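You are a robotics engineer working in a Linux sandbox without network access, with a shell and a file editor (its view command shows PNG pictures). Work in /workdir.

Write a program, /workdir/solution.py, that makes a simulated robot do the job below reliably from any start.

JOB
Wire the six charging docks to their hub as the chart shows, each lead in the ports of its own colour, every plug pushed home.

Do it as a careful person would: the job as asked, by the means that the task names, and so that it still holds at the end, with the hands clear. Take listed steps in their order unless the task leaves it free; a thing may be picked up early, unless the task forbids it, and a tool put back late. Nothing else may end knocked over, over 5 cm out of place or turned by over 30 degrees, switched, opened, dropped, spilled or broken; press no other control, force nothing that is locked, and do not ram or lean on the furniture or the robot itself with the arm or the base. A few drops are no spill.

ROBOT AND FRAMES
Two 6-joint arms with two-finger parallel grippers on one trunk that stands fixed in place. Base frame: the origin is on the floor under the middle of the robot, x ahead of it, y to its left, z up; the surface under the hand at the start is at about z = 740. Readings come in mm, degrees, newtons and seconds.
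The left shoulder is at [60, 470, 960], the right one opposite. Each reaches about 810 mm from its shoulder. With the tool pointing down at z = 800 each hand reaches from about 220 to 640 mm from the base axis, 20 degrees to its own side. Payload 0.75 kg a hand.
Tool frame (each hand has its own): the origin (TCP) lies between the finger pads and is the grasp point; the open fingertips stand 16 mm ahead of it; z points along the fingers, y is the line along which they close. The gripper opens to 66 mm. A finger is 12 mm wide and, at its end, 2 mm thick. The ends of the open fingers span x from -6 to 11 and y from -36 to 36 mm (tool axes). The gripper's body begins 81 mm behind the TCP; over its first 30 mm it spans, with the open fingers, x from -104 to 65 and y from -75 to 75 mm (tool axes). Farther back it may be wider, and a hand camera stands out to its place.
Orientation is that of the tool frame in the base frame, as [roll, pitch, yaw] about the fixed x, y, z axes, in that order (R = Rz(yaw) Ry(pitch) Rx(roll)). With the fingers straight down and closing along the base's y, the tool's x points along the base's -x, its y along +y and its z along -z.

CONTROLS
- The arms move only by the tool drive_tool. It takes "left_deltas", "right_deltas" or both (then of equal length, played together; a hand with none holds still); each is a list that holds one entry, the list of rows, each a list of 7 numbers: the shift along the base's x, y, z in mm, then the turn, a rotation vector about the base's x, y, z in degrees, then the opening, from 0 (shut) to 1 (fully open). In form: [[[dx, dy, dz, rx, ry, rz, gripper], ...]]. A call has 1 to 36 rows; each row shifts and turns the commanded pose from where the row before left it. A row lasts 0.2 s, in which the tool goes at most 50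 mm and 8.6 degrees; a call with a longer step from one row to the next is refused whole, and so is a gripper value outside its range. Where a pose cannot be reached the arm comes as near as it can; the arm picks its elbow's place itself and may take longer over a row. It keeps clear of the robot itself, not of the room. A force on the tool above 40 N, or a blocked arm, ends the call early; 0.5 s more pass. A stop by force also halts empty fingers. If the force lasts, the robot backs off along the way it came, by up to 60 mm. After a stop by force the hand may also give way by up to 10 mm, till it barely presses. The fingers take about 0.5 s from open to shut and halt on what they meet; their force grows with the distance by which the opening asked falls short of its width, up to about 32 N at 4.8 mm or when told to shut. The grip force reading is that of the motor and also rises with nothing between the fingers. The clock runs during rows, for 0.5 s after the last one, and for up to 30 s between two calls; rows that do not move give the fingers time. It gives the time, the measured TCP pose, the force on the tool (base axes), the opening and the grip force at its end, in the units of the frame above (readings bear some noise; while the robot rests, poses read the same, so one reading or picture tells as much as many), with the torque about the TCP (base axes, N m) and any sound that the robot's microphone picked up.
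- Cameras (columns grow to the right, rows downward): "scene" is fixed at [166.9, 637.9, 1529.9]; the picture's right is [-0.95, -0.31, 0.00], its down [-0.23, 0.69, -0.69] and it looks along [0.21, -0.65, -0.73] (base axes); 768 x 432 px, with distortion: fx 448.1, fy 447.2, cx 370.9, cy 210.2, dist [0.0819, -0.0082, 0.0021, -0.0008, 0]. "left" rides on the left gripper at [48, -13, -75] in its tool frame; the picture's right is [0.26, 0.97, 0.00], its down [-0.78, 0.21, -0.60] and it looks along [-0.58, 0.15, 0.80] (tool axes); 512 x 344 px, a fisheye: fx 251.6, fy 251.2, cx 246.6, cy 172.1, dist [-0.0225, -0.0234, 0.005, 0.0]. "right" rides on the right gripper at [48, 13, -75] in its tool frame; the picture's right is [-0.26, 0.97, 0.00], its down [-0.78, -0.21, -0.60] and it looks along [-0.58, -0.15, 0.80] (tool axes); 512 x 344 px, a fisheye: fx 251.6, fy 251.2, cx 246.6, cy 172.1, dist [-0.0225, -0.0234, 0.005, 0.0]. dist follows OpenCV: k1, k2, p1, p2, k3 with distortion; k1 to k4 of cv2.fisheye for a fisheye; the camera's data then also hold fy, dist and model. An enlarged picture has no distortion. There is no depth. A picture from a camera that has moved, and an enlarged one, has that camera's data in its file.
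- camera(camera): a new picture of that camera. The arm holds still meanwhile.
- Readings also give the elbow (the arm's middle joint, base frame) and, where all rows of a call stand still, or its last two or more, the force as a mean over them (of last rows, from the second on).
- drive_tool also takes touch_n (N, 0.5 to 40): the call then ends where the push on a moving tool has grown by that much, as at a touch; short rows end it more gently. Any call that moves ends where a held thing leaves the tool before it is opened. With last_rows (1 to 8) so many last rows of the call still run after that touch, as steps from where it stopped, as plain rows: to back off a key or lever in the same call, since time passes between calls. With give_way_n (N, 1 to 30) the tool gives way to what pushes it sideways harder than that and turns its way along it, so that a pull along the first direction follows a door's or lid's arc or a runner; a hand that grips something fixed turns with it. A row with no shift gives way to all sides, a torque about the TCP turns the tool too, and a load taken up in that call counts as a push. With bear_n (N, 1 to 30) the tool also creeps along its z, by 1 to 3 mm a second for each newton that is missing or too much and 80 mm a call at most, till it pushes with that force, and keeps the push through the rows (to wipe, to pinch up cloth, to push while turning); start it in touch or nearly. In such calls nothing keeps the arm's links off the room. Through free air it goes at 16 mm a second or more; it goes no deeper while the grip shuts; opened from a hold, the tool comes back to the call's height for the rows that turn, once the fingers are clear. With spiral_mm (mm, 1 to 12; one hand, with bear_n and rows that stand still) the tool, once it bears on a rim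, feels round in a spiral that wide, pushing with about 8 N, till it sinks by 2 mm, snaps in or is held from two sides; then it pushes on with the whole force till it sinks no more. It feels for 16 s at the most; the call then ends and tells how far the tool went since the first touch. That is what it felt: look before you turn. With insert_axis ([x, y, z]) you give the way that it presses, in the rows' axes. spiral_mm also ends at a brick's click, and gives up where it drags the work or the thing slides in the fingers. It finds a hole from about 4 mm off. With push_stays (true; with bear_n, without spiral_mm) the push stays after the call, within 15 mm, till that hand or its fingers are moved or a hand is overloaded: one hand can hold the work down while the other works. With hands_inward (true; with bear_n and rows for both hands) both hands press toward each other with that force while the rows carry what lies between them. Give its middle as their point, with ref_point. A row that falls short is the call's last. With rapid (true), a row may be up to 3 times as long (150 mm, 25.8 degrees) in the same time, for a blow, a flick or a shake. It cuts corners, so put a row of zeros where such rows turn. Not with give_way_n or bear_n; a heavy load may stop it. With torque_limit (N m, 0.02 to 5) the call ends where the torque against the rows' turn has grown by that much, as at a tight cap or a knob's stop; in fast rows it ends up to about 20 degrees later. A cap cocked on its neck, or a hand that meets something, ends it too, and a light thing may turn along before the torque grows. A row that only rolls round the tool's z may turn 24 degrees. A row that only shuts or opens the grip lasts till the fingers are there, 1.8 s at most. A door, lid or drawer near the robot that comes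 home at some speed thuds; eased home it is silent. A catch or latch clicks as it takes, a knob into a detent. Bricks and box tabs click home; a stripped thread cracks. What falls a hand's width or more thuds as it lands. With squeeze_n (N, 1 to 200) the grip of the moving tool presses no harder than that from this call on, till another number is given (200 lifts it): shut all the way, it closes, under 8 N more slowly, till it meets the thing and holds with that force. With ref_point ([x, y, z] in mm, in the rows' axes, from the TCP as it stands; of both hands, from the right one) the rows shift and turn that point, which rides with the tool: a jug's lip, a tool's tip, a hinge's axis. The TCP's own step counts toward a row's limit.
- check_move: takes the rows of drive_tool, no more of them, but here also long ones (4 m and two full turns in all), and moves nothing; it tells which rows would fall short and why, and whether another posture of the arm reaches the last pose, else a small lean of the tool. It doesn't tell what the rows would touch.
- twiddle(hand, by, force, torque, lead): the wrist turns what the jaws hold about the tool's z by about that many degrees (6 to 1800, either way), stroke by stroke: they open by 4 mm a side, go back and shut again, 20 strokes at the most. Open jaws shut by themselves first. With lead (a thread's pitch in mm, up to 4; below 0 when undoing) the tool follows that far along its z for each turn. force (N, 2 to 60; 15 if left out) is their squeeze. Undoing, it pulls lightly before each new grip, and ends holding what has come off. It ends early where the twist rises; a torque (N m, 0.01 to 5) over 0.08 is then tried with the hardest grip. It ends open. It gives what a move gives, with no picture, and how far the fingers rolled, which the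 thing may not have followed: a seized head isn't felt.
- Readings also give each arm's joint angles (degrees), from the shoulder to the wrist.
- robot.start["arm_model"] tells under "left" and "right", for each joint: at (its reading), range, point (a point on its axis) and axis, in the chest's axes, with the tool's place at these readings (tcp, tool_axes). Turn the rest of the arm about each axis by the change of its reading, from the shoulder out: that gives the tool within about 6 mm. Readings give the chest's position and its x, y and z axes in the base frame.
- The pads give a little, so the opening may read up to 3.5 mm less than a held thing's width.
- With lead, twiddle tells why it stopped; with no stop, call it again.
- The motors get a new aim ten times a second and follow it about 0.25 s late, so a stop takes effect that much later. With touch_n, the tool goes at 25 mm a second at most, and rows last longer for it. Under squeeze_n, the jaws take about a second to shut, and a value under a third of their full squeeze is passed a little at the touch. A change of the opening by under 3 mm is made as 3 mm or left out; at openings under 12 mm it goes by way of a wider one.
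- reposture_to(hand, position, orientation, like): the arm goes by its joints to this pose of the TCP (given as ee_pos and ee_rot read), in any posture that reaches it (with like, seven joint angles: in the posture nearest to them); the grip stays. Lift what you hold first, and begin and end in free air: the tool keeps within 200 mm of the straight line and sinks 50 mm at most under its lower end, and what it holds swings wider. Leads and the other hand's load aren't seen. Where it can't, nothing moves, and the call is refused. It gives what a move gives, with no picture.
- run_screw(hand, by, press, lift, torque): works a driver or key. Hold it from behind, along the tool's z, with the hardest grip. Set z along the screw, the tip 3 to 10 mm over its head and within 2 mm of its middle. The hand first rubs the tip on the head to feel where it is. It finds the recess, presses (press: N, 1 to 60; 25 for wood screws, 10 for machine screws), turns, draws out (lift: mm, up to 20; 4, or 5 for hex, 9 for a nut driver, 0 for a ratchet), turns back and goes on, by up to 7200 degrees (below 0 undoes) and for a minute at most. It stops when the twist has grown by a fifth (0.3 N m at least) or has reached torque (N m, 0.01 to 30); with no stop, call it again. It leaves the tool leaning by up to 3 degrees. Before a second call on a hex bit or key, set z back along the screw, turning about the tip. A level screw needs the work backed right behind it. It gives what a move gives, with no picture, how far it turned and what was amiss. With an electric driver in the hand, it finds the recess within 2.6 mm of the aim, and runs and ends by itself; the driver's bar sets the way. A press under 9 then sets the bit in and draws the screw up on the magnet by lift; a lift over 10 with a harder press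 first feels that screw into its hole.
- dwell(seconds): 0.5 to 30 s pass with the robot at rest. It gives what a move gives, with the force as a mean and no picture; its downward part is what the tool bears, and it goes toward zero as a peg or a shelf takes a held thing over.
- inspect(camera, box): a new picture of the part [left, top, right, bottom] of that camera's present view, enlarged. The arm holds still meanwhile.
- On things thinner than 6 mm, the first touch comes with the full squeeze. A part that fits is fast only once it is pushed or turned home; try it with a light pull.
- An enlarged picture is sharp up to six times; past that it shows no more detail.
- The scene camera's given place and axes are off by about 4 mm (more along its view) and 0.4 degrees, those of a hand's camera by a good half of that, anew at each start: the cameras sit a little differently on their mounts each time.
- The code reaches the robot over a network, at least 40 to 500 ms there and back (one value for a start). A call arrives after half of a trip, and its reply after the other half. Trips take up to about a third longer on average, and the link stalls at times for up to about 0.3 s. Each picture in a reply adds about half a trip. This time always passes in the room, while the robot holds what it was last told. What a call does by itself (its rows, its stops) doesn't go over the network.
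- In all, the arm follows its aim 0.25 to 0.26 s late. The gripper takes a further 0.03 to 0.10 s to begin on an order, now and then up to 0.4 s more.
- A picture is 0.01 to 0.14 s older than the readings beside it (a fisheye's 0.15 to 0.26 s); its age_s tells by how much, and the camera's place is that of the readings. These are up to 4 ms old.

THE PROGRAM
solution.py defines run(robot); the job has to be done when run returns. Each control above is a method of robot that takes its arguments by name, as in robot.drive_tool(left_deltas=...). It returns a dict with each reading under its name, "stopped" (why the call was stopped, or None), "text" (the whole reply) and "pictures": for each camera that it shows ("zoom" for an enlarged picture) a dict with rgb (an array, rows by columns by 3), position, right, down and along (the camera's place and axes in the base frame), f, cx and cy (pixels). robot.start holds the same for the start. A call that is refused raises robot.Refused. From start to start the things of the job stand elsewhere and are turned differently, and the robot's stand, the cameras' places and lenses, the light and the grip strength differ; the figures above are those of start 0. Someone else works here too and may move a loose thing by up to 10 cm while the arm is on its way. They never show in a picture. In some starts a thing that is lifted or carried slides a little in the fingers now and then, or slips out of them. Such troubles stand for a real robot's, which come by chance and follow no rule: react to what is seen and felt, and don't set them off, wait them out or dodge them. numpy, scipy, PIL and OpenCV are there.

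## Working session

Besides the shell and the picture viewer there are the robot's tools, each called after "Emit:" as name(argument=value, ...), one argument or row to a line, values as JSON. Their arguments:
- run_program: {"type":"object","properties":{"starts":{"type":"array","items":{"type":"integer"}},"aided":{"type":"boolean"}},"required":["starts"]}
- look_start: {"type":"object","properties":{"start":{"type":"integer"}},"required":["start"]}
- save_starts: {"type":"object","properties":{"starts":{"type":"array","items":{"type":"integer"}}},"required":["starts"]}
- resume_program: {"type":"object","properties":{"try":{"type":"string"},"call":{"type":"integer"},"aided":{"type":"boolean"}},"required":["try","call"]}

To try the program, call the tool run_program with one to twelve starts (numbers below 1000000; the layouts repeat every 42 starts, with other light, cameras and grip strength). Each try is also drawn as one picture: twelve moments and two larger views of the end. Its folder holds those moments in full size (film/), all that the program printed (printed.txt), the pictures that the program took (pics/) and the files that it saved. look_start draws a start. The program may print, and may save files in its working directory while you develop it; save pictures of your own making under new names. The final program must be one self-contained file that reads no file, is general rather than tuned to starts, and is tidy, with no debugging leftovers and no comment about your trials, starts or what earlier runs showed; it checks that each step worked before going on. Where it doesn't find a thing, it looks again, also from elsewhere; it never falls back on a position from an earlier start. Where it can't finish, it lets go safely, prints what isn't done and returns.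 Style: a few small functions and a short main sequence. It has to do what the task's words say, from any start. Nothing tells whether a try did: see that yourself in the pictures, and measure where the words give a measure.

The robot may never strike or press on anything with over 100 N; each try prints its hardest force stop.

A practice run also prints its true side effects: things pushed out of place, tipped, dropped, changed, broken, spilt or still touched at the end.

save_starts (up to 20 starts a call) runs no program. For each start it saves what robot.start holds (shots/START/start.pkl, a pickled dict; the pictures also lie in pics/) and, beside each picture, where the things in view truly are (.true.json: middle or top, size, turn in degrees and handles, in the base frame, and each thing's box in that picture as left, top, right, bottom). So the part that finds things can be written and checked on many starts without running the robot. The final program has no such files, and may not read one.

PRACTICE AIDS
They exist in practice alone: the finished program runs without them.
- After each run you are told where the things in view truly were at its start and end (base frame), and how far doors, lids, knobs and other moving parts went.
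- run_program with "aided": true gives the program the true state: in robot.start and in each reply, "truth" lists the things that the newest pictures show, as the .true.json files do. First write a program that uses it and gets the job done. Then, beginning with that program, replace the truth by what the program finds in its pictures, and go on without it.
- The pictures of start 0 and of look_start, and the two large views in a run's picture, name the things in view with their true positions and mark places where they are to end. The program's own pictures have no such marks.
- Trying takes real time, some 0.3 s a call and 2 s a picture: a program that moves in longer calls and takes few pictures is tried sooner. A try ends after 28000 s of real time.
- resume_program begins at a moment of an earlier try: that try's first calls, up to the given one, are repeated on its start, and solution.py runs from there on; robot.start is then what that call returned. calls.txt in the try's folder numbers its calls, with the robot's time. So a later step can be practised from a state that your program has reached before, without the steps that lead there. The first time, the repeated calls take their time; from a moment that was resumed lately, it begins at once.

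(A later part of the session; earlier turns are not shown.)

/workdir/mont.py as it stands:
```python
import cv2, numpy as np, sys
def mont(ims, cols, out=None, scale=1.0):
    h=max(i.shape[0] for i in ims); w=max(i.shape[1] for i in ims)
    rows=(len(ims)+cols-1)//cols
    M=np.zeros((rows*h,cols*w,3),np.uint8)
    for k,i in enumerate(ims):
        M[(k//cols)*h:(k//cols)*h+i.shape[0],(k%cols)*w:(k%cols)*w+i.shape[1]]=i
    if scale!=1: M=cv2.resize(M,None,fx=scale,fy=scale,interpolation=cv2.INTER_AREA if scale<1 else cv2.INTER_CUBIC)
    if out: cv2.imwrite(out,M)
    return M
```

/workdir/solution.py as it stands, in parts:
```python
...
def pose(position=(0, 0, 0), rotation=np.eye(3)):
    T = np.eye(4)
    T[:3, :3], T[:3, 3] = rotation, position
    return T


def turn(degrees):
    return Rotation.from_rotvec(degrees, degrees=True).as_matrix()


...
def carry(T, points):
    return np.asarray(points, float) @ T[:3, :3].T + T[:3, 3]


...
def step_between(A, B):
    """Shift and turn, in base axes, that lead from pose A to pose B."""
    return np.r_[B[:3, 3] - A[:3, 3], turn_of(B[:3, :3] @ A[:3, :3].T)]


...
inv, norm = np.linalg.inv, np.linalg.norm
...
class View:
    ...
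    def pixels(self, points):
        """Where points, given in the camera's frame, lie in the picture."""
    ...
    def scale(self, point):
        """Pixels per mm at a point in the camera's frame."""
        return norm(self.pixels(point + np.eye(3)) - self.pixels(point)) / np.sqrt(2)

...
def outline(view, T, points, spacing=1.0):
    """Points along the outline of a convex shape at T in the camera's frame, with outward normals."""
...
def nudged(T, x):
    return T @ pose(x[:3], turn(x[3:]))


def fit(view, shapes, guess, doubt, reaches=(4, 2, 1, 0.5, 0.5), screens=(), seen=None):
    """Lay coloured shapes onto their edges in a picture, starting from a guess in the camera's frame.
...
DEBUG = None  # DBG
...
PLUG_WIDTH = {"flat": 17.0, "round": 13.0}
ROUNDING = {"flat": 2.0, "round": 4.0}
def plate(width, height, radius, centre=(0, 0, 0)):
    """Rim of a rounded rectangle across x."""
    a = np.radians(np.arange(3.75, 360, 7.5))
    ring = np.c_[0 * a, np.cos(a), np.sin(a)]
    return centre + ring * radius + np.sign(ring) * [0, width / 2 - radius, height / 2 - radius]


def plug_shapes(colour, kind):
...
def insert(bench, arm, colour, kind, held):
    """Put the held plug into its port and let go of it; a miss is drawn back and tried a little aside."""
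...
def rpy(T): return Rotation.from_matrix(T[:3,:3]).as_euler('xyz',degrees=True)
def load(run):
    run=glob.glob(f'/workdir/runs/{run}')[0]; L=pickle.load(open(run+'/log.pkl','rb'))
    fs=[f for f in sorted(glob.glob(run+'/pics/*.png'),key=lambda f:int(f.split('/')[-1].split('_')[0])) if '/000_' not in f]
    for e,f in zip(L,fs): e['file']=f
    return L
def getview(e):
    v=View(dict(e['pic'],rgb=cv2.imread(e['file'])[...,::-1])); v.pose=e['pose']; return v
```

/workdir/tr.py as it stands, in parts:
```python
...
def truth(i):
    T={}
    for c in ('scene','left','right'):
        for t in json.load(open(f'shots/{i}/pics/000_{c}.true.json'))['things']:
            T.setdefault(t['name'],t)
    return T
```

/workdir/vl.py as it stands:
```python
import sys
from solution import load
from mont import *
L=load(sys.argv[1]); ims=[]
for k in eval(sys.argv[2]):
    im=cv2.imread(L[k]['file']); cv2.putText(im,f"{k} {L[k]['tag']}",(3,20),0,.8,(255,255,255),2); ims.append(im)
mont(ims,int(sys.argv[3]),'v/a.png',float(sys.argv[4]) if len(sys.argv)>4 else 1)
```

View /workdir/v/a.png

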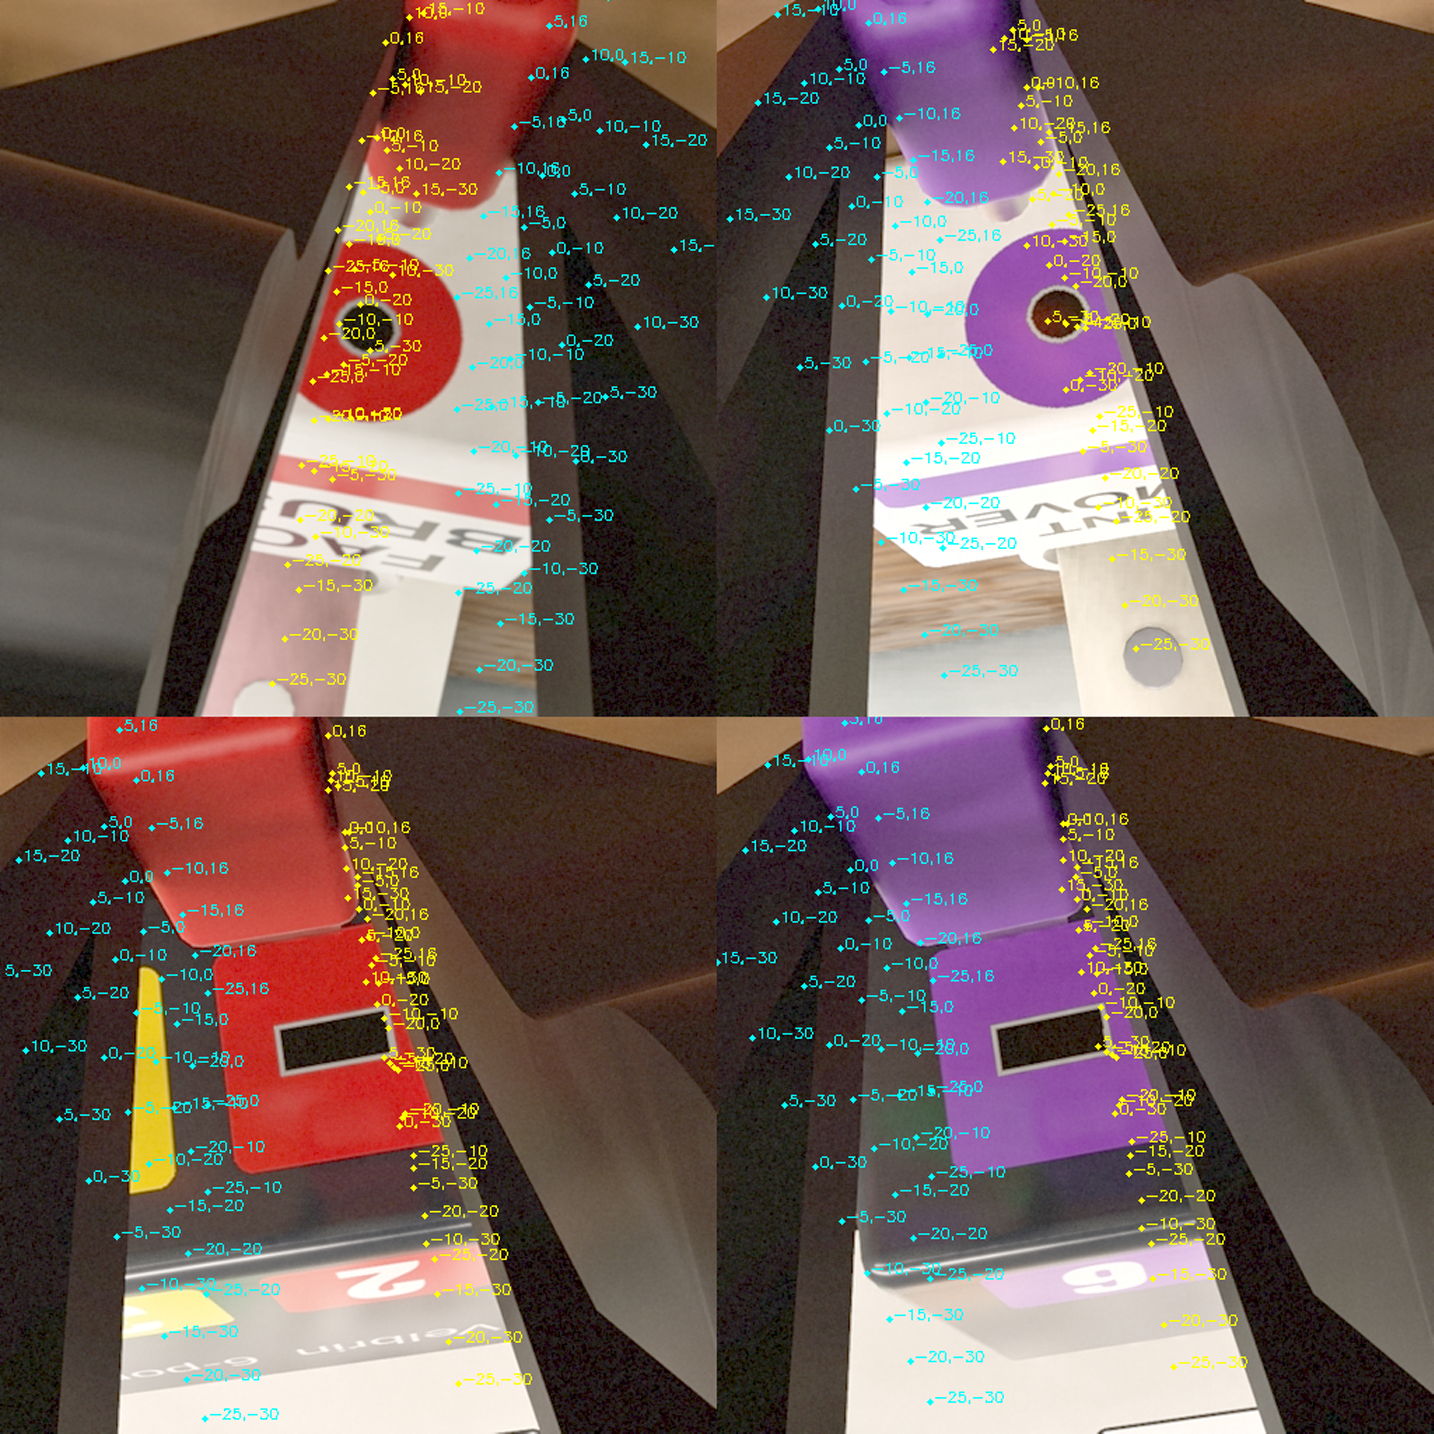

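```bash
cd /workdir && cat > t4.py <<'EOF'
from solution import *
L=load('016_start0')
def prof(i,y,x0,x1):
    v=getview(L[i]); print(i)
    for x in range(x0,x1,2): print(x,v.rgb[y,x].round(),v.hsv[y,x].round(2))
prof(252,290,208,240)
prof(252,290,296,320)
prof(65,230,186,216)
EOF
python3 t4.py; python3 - <<'EOF'
import sys; sys.path.insert(0,'/workdir')
from solution import *
from mont import mont
L=load('016_start0'); ims=[]
for i in (64,65,71,77,78,109):
    im=cv2.imread(L[i]['file'])[60:420,80:440]; ims.append(cv2.resize((255*(im/255.)**.7).astype(np.uint8),(512,512),interpolation=cv2.INTER_CUBIC))
mont(ims,3,'/workdir/v/a.png',1)
EOF
```

```text
252
208 [127.  92.   5.] [42.78  0.96  0.5 ]
210 [137. 101.   6.] [43.7   0.96  0.54]
212 [146. 110.   6.] [44.41  0.96  0.57]
214 [152. 116.   7.] [44.94  0.95  0.6 ]
216 [158. 121.   8.] [45.37  0.95  0.62]
218 [162. 125.   9.] [45.56  0.94  0.64]
220 [166. 129.  10.] [45.81  0.94  0.65]
222 [168. 131.  10.] [46.01  0.94  0.66]
224 [167. 131.   9.] [46.22  0.95  0.66]
226 [170. 134.  10.] [46.43  0.94  0.67]
228 [170. 134.  11.] [46.35  0.94  0.67]
230 [169. 133.  10.] [46.14  0.94  0.66]
232 [169. 132.  10.] [45.98  0.94  0.66]
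234 [169. 132.  10.] [46.15  0.94  0.66]
236 [171. 133.  10.] [45.95  0.94  0.67]
238 [171. 134.  11.] [46.06  0.94  0.67]
252
296 [61. 33. 13.] [25.61  0.79  0.24]
298 [60. 32. 11.] [26.02  0.82  0.23]
300 [60. 32. 10.] [26.43  0.82  0.23]
302 [60. 32. 11.] [26.05  0.82  0.23]
304 [58. 30. 10.] [25.46  0.83  0.23]
306 [58. 30. 10.] [25.6   0.83  0.23]
308 [57. 29.  8.] [25.77  0.85  0.22]
310 [58. 30.  9.] [25.48  0.84  0.23]
312 [58. 31.  9.] [26.09  0.84  0.23]
314 [58. 30.  8.] [26.35  0.86  0.23]
316 [58. 29.  8.] [25.55  0.86  0.23]
318 [58. 29.  8.] [25.26  0.86  0.23]
65
186 [64. 36. 15.] [26.04  0.76  0.25]
188 [63. 34. 14.] [24.75  0.78  0.25]
190 [63. 35. 15.] [25.05  0.76  0.25]
192 [61. 34. 14.] [25.14  0.76  0.24]
194 [61. 33. 14.] [25.34  0.77  0.24]
196 [58. 31. 12.] [25.74  0.79  0.23]
198 [56. 31. 12.] [25.71  0.79  0.22]
200 [54. 29. 11.] [25.5   0.8   0.21]
202 [51. 28. 10.] [26.09  0.81  0.2 ]
204 [48. 30.  9.] [31.69  0.8   0.19]
206 [43. 55. 11.] [76.87  0.81  0.22]
208 [ 68. 127.  43.] [101.85   0.66   0.5 ]
210 [ 61. 135.  39.] [106.04   0.71   0.53]
212 [ 60. 135.  39.] [106.49   0.71   0.53]
214 [ 55. 137.  38.] [109.72   0.73   0.54]
```

View /workdir/v/a.png

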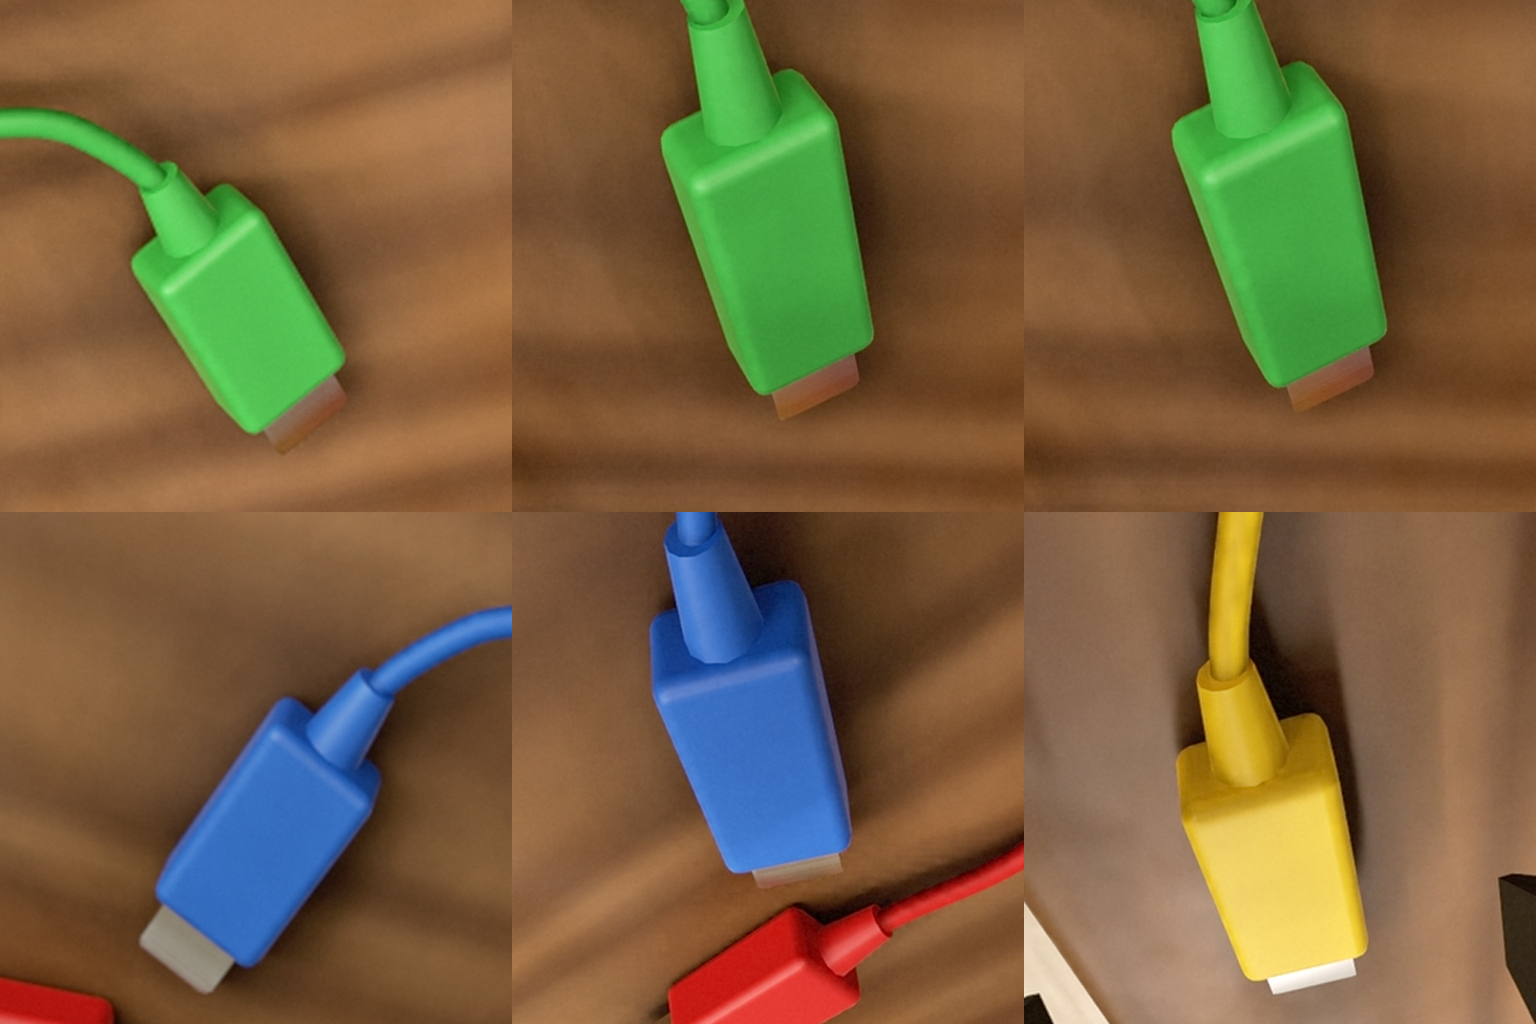

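```bash
cd /workdir
python3 vl.py 016_start0 "[30,37,104,112,142,152,306,308,311,313,314,307]" 4 0.75
```

```text
(no output)
```

View /workdir/v/a.png

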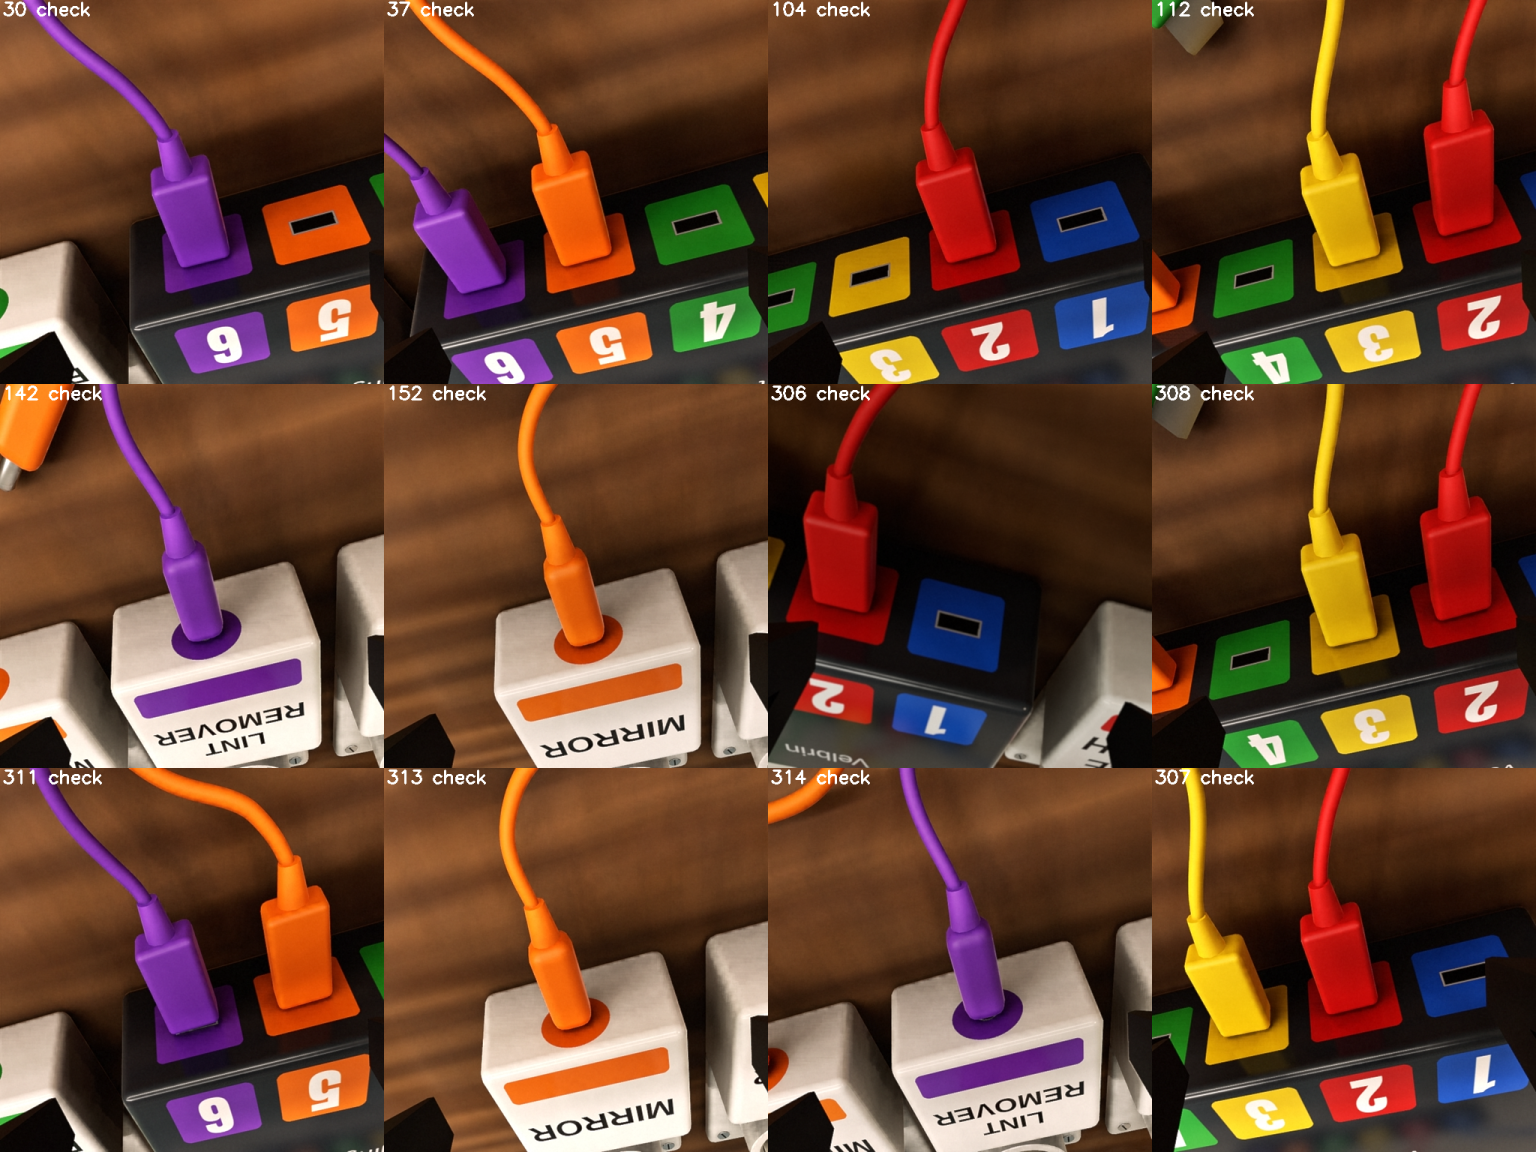

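```bash
cd /workdir && python3 - <<'EOF'
from solution import *
from mont import mont
L=load('016_start0'); ims=[]
for i in (136,143,144,149,150,151):
    im=cv2.imread(L[i]['file'])
    if im.shape[0]<400: im=cv2.resize(im[0:256,60:316],(512,512),interpolation=cv2.INTER_CUBIC)
    cv2.putText(im,f"{i} {L[i]['tag']}",(3,20),0,.8,(255,255,255),2)
    ims.append(im)
mont(ims,3,'/workdir/v/a.png',1)
EOF
sed -n 1,5p runs/016_start0/calls.txt | cut -c1-200; wc -l runs/016_start0/calls.txt; cat runs/016_start0/printed.txt
```

```text
1 2.0 s reposture_to
2 3.7 s reposture_to
3 5.9 s reposture_to
4 6.0 s camera
5 8.7 s reposture_to
876 runs/016_start0/calls.txt
home 4 [('blue', 'flat'), ('yellow', 'flat'), ('green', 'flat'), ('purple', 'flat'), ('green', 'round'), ('yellow', 'round'), ('blue', 'round'), ('red', 'round')]
{'GRIP': 44, '  from': 7, 'SETBACK': 36, 'STOPPED': 0, 'NOT HOME': 0, 'lay down': 10}
```

View /workdir/v/a.png

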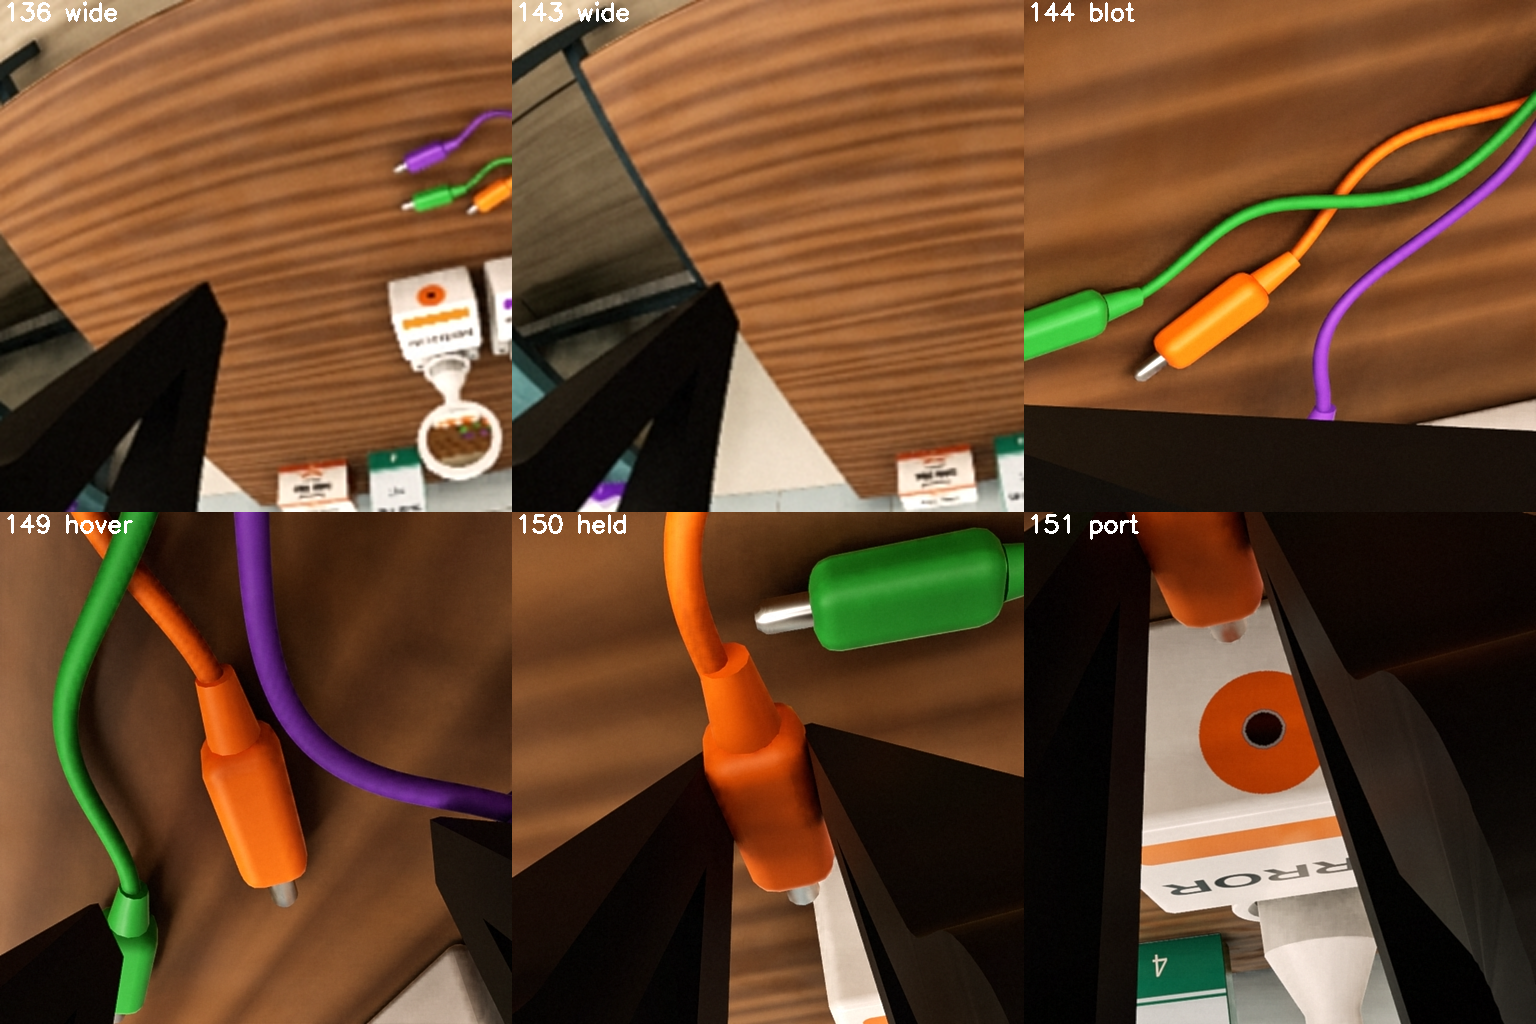

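```bash
cd /workdir && cat > t5.py <<'EOF'
import solution as S, re
from solution import *
from scipy.sparse import lil_matrix
L=load('016_start0')
# instances: (colour,kind,[views],mid,yaw)
I=[('purple','flat',[26,27],[353.5,-252.3,746],108.7),('orange','flat',[33,34],[416.6,-112.7,746],103.7),('blue','flat',[74,75],[429.5,24.6,745.5],-90.4),
('red','flat',[94,95],[449.1,-41.5,745],-86),('red','flat',[98,99],[474.3,-61.3,746],-58.1),('blue','flat',[84,85],[407.8,-8.5,747],-22.7),
('green','round',[115,116],[476.7,-427,747],-84.3),('purple','round',[138,139],[440.2,-425.5,747],-76.2),('orange','round',[148,149],[490.6,-386.8,747],-52),
('red','round',[155,156],[443.7,240.7,747],80.2),('red','round',[170,171],[467.5,80.2,747],-.5),('blue','round',[272,273],[438,285.5,747],78.9),('blue','round',[288,289],[466.8,256,746.5],10)]
def shapes(d,kind):
    Lb,W,H,r,d1,d2,Ls,re_=d
    body=[plate(W-2*(re_-s),H-2*(re_-s),r-(re_-s),(x,0,0)) for a in np.radians(np.linspace(0,89,7)) for s,dd in [(re_*np.cos(a),re_-re_*np.sin(a))] for x in (-dd,dd-Lb)]
    return [np.concatenate(body),np.concatenate([plate(d1,d1,d1/2,(-Lb,0,0)),plate(d2,d2,d2/2,(-Lb-Ls,0,0))])]
def dist(px,pts):
    h=cv2.convexHull(px.astype(np.float32),returnPoints=False)[:,0]; A=px[h]; B=np.roll(A,-1,0); e=B-A; n=e[:,::-1]*[1,-1]/(norm(e,axis=1,keepdims=True)+1e-12)
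    return ((pts[:,None]-A)*n).sum(2).max(1)
for kind in ('flat','round'):
    obs=[];poses=[]
    for c,k,vs,mid,yaw in I:
        if k!=kind: continue
        for i in vs:
            v=getview(L[i]); S.DEBUG=[]
            T,m=fit(v,plug_shapes(c,k),inv(v.pose)@pose(mid,turn([0,0,yaw]))@pose([15.5,0,0]),[3,3,3,5,5,5],(3,2,1,1),seen=free_outline)
            _,px,hit,shown,n,f=S.DEBUG[-1]; nb=len(outline(v,T,plug_shapes(c,k)[0][1])[0]); own=np.arange(len(px))>=nb
            ok=shown&(norm(f-px,axis=1)<.8*v.scale(T[:3,3]))
            obs.append((v,T,f[ok&~own],f[ok&own],v.scale(T[:3,3])))
    d0=np.array([30,PLUG_WIDTH[kind],12,ROUNDING[kind],8,5,10,ROUNDING[kind]-.01])
    def res(x):
        d=x[:8].copy(); d[7]=min(d[7],d[3]); sh=shapes(d,kind); out=[(d-d0)/[1,.3,.3,3,3,3,3,3]]; W=[]
        for j,(v,T,fb,fs,sc) in enumerate(obs):
            P=nudged(T,x[8+6*j:14+6*j]); W.append(v.pose@P@pose([-15,0,0]))
            out+= [dist(v.pixels(carry(P,sh[0])),fb)/sc/.3,dist(v.pixels(carry(P,sh[1])),fs)/sc/.3]
        for a,b in zip(W[::2],W[1::2]): out.append(step_between(a,b)/[.5,.5,.5,.5,.5,.5])
        res.W=W
        return np.concatenate(out)
    r=least_squares(res,np.r_[d0,np.zeros(6*len(obs))],loss='soft_l1',max_nfev=15,diff_step=None,x_scale=1)
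    res(r.x); print(kind,r.x[:8],np.sqrt(np.mean(r.fun**2))*.3); print(np.array([np.r_[w[2,3],rpy(w)[:2]] for w in res.W]).T)
EOF
time python3 t5.py
```

```text
flat [30.   16.69 11.79  2.2   8.37  5.5  10.46  1.41] 0.16204393318719815
[[747.54 747.94 748.07 747.88 746.8  746.98 746.41 746.47 747.8  747.6  748.75 749.01]
 [  0.02   0.19   0.17   0.15   0.44   0.33   0.24   0.24  -0.71  -0.74   4.15   4.09]
 [  1.66   1.66   3.17   3.11   1.51   1.53  -2.46  -2.41   3.27   2.98   4.92   4.58]]
round [30.05 12.94 12.13  4.09  8.4   5.63  9.96  8.75] 0.07916491740394928
[[747.81 747.67 748.03 747.75 747.87 747.61 747.47 747.49 747.48 747.68 746.47 746.59 746.32 746.72]
 [  0.72   0.65   0.26   0.21   0.19   0.17  -0.93  -0.97  -0.69  -0.64  -0.6   -0.61  -1.11  -1.09]
 [  1.26   1.25   0.87   0.89   1.1    1.1    1.16   1.15   2.41   2.29  -0.67  -0.66   0.62   0.53]]
real	0m10.007s
user	0m12.047s
sys	0m0.237s
```

```bash
cd /workdir && python3 - <<'EOF'
import json,glob,numpy as np
for s in range(0,40):
    f=sorted(glob.glob(f'shots/{s}/pics/*scene*.true.json'))
    d=json.load(open(f[0]))
    if s==0: print(str(d)[:600])
    break
EOF
cat tr.py; python3 - <<'EOF'
import pickle,numpy as np
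for s in (0,1,5,10,19,33):
    d=pickle.load(open(f'/workdir/shots/{s}/start.pkl','rb')); print(s,d['chest position'],d['left_ee_pos'],d['right_ee_pos'])
EOF
```

```text
{'time_s': 0.0, 'things': [{'name': 'blue lead', 'centre': [448.0, 197.0, 744.0], 'corners': [[431.0, 52.0, 746.0], [431.0, 52.0, 746.0], [468.0, 341.0, 746.0], [468.0, 341.0, 746.0]], 'top_z': 748.0, 'box': [265, 241, 340, 354]}, {'name': 'flat blue plug', 'centre': [431.0, 30.0, 746.0], 'size': [17.0, 12.0, 49.0], 'yaw': 179.0, 'tilt': 90, 'foot_top_z': [740.0, 752.0], 'box': [338, 225, 350, 241]}, {'name': 'round blue plug', 'centre': [472.0, 364.0, 746.0], 'size': [13.0, 12.0, 50.0], 'yaw': -9.0, 'tilt': 90, 'foot_top_z': [740.0, 752.0], 'box': [247, 352, 266, 378]}, {'name': 'yellow lead'
import json,glob,pickle,numpy as np
def truth(i):
    T={}
    for c in ('scene','left','right'):
        for t in json.load(open(f'shots/{i}/pics/000_{c}.true.json'))['things']:
            T.setdefault(t['name'],t)
    return T
0 [0.1, -0.2, 960.3] [280.5, 76.3, 1063.1] [356.4, -218.9, 1053.6]
1 [-0.0, -0.1, 960.0] [331.2, 124.9, 996.4] [304.9, -180.2, 1085.6]
5 [-0.0, 0.1, 959.8] [281.6, 68.8, 1065.0] [305.1, -180.3, 1076.2]
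10 [0.0, 0.0, 960.1] [287.5, 43.0, 1061.4] [424.1, -421.7, 1043.0]
19 [0.1, -0.1, 960.1] [344.2, 82.6, 972.2] [352.6, -225.6, 1044.6]
33 [-0.1, 0.0, 960.1] [347.1, 68.0, 971.1] [354.7, -221.7, 1062.3]
```

```bash
cd /workdir && python3 - <<'EOF'
from tr import *
z=set()
for s in range(40):
    T=truth(s)
    for n,t in T.items():
        if 'plug' in n: z.add((t['centre'][2],tuple(t['size'])))
print(z)
for s in range(0,40):
    T=truth(s); print(s,' '.join(f"{n.split()[1][0]}{n[0]}:{t['centre'][0]:.0f},{t['centre'][1]:.0f}" for n,t in sorted(T.items(),key=lambda a:a[0].split()[1]) if 'plug' in n))
EOF
```

```text
{(749.0, (17.0, 12.0, 49.0)), (746.0, (13.0, 12.0, 50.0)), (747.0, (17.0, 12.0, 49.0)), (746.0, (17.0, 12.0, 49.0)), (747.0, (13.0, 12.0, 50.0))}
0 bf:431,30 br:472,364 gf:450,-212 gr:520,-544 pf:354,-251 pr:465,-572 rf:450,-40 rr:483,298 yf:314,-70 yr:314,269
1 bf:315,-79 br:309,260 gf:355,-81 gr:356,-420 pf:230,-208 pr:271,-545 rf:425,-179 rr:430,160 yf:239,-25 yr:229,314
2 bf:332,-120 br:351,219 gf:445,-262 gr:466,-601 pf:263,-188 pr:315,-523 rf:456,-150 rr:450,189 yf:459,-6 yr:374,323
3 bf:358,-37 br:377,301 gf:458,-107 gr:443,-446 pf:261,-15 pr:291,-353 rf:410,-26 rr:409,314 yf:318,-1 yr:267,335
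4 bf:375,116 br:367,455 gf:425,-66 gr:431,-405 pf:316,-153 pr:363,-489 rf:451,51 rr:411,387 yf:262,-22 yr:300,315
5 bf:334,22 br:309,360 gf:381,-145 gr:411,-483 pf:261,-230 pr:377,-551 rf:397,-2 rr:412,337 yf:325,-74 yr:414,253
6 bf:365,82 br:393,420 gf:431,-189 gr:535,-512 pf:276,-111 pr:263,-450 rf:345,-21 rr:383,316 yf:295,-32 yr:322,306
7 bf:362,9 br:386,347 gf:463,-203 gr:588,-518 pf:316,-147 pr:325,-486 rf:435,-3 rr:437,336 yf:316,27 yr:293,365
8 bf:359,-116 br:349,223 gf:440,-271 gr:422,-610 pf:301,-303 pr:313,-642 rf:457,-196 rr:477,143 yf:277,-119 yr:283,220
9 bf:363,-28 br:473,293 gf:438,-116 gr:429,-456 pf:313,-119 pr:305,-459 rf:433,-38 rr:429,302 yf:275,-133 yr:260,206
10 bf:210,-209 br:211,130 gf:420,-215 gr:368,-551 pf:274,-190 pr:245,-528 rf:379,-129 rr:281,196 yf:324,-110 yr:239,218
11 bf:358,154 br:472,470 gf:405,-64 gr:476,-396 pf:296,-137 pr:338,-474 rf:455,68 rr:386,398 yf:267,42 yr:329,376
12 bf:330,-15 br:331,324 gf:374,-155 gr:400,-493 pf:239,-121 pr:256,-460 rf:367,-9 rr:416,326 yf:403,100 yr:300,425
13 bf:374,-20 br:346,318 gf:476,-130 gr:453,-469 pf:295,-160 pr:268,-499 rf:422,-86 rr:472,250 yf:290,12 yr:290,351
14 bf:357,-73 br:355,267 gf:427,-92 gr:412,-432 pf:272,-180 pr:281,-519 rf:432,-17 rr:458,321 yf:260,-17 yr:313,318
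15 bf:317,-28 br:292,310 gf:389,-193 gr:348,-530 pf:212,-105 pr:213,-444 rf:395,7 rr:404,346 yf:267,-27 yr:335,306
16 bf:460,32 br:420,368 gf:404,-82 gr:402,-421 pf:358,-70 pr:276,-399 rf:467,-104 rr:422,232 yf:274,-27 yr:334,307
17 bf:504,8 br:514,347 gf:511,-181 gr:598,-509 pf:363,-87 pr:311,-422 rf:462,64 rr:567,387 yf:321,-5 yr:354,332
18 bf:207,-208 br:213,131 gf:370,-154 gr:345,-493 pf:415,-295 pr:349,-628 rf:327,-117 rr:360,221 yf:260,-47 yr:246,292
19 bf:520,66 br:528,405 gf:509,-223 gr:638,-537 pf:436,-84 pr:437,-423 rf:498,-46 rr:445,289 yf:330,-57 yr:328,282
20 bf:336,-76 br:335,264 gf:442,-101 gr:441,-440 pf:320,-205 pr:274,-541 rf:459,-32 rr:398,302 yf:260,-48 yr:274,291
21 bf:365,-67 br:378,272 gf:443,-233 gr:549,-556 pf:417,-107 pr:327,-426 rf:459,-26 rr:471,313 yf:326,-27 yr:261,306
22 bf:380,-59 br:340,278 gf:434,-208 gr:488,-539 pf:313,-158 pr:258,-493 rf:449,-85 rr:439,254 yf:324,-21 yr:263,313
23 bf:457,8 br:373,336 gf:418,-150 gr:433,-489 pf:281,-181 pr:307,-519 rf:402,-8 rr:483,323 yf:294,-81 yr:257,256
24 bf:335,-21 br:349,317 gf:374,-176 gr:427,-511 pf:234,-254 pr:232,-593 rf:309,-120 rr:421,201 yf:251,-56 yr:268,283
25 bf:465,73 br:507,410 gf:391,-25 gr:436,-361 pf:315,-187 pr:380,-520 rf:465,-98 rr:458,241 yf:314,51 yr:382,383
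26 bf:374,-44 br:452,286 gf:439,-212 gr:474,-550 pf:401,-128 pr:318,-456 rf:470,-29 rr:406,304 yf:292,65 yr:411,383
27 bf:380,45 br:368,385 gf:411,-53 gr:403,-392 pf:310,-170 pr:407,-491 rf:462,-12 rr:435,327 yf:274,51 yr:292,390
28 bf:380,-23 br:374,316 gf:443,-96 gr:484,-433 pf:257,-120 pr:266,-459 rf:429,10 rr:444,348 yf:289,99 yr:374,427
29 bf:334,-40 br:371,297 gf:411,-251 gr:482,-582 pf:314,-242 pr:407,-568 rf:431,-116 rr:435,223 yf:294,-129 yr:284,210
30 bf:368,-70 br:388,269 gf:416,-123 gr:420,-462 pf:297,-258 pr:418,-575 rf:407,-20 rr:468,314 yf:322,-43 yr:330,296
31 bf:385,-140 br:383,199 gf:495,-198 gr:509,-537 pf:323,-313 pr:364,-655 rf:442,-184 rr:487,153 yf:335,-158 yr:306,180
32 bf:471,62 br:390,391 gf:457,-157 gr:408,-493 pf:289,-190 pr:264,-528 rf:407,-40 rr:421,299 yf:366,-61 yr:381,278
33 bf:402,-114 br:417,225 gf:451,-215 gr:478,-552 pf:349,-150 pr:323,-488 rf:516,-34 rr:618,289 yf:316,-57 yr:335,282
34 bf:352,-39 br:375,300 gf:407,-77 gr:421,-416 pf:303,-187 pr:258,-523 rf:476,-67 rr:448,271 yf:321,54 yr:369,389
35 bf:371,-46 br:345,292 gf:423,-141 gr:400,-480 pf:269,-67 pr:329,-401 rf:418,-50 rr:472,285 yf:325,-49 yr:383,285
36 bf:338,-73 br:343,266 gf:415,-142 gr:411,-481 pf:314,-233 pr:353,-570 rf:417,2 rr:523,325 yf:286,-57 yr:273,282
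37 bf:410,-87 br:417,252 gf:494,-154 gr:523,-492 pf:357,-189 pr:329,-527 rf:456,-49 rr:546,278 yf:338,-119 yr:356,220
38 bf:461,-46 br:471,293 gf:421,-108 gr:437,-447 pf:401,-34 pr:306,-359 rf:427,88 rr:530,411 yf:360,-11 yr:333,327
39 bf:408,27 br:394,366 gf:420,-83 gr:388,-420 pf:331,-67 pr:230,-392 rf:377,-58 rr:385,281 yf:278,-45 yr:280,294
```

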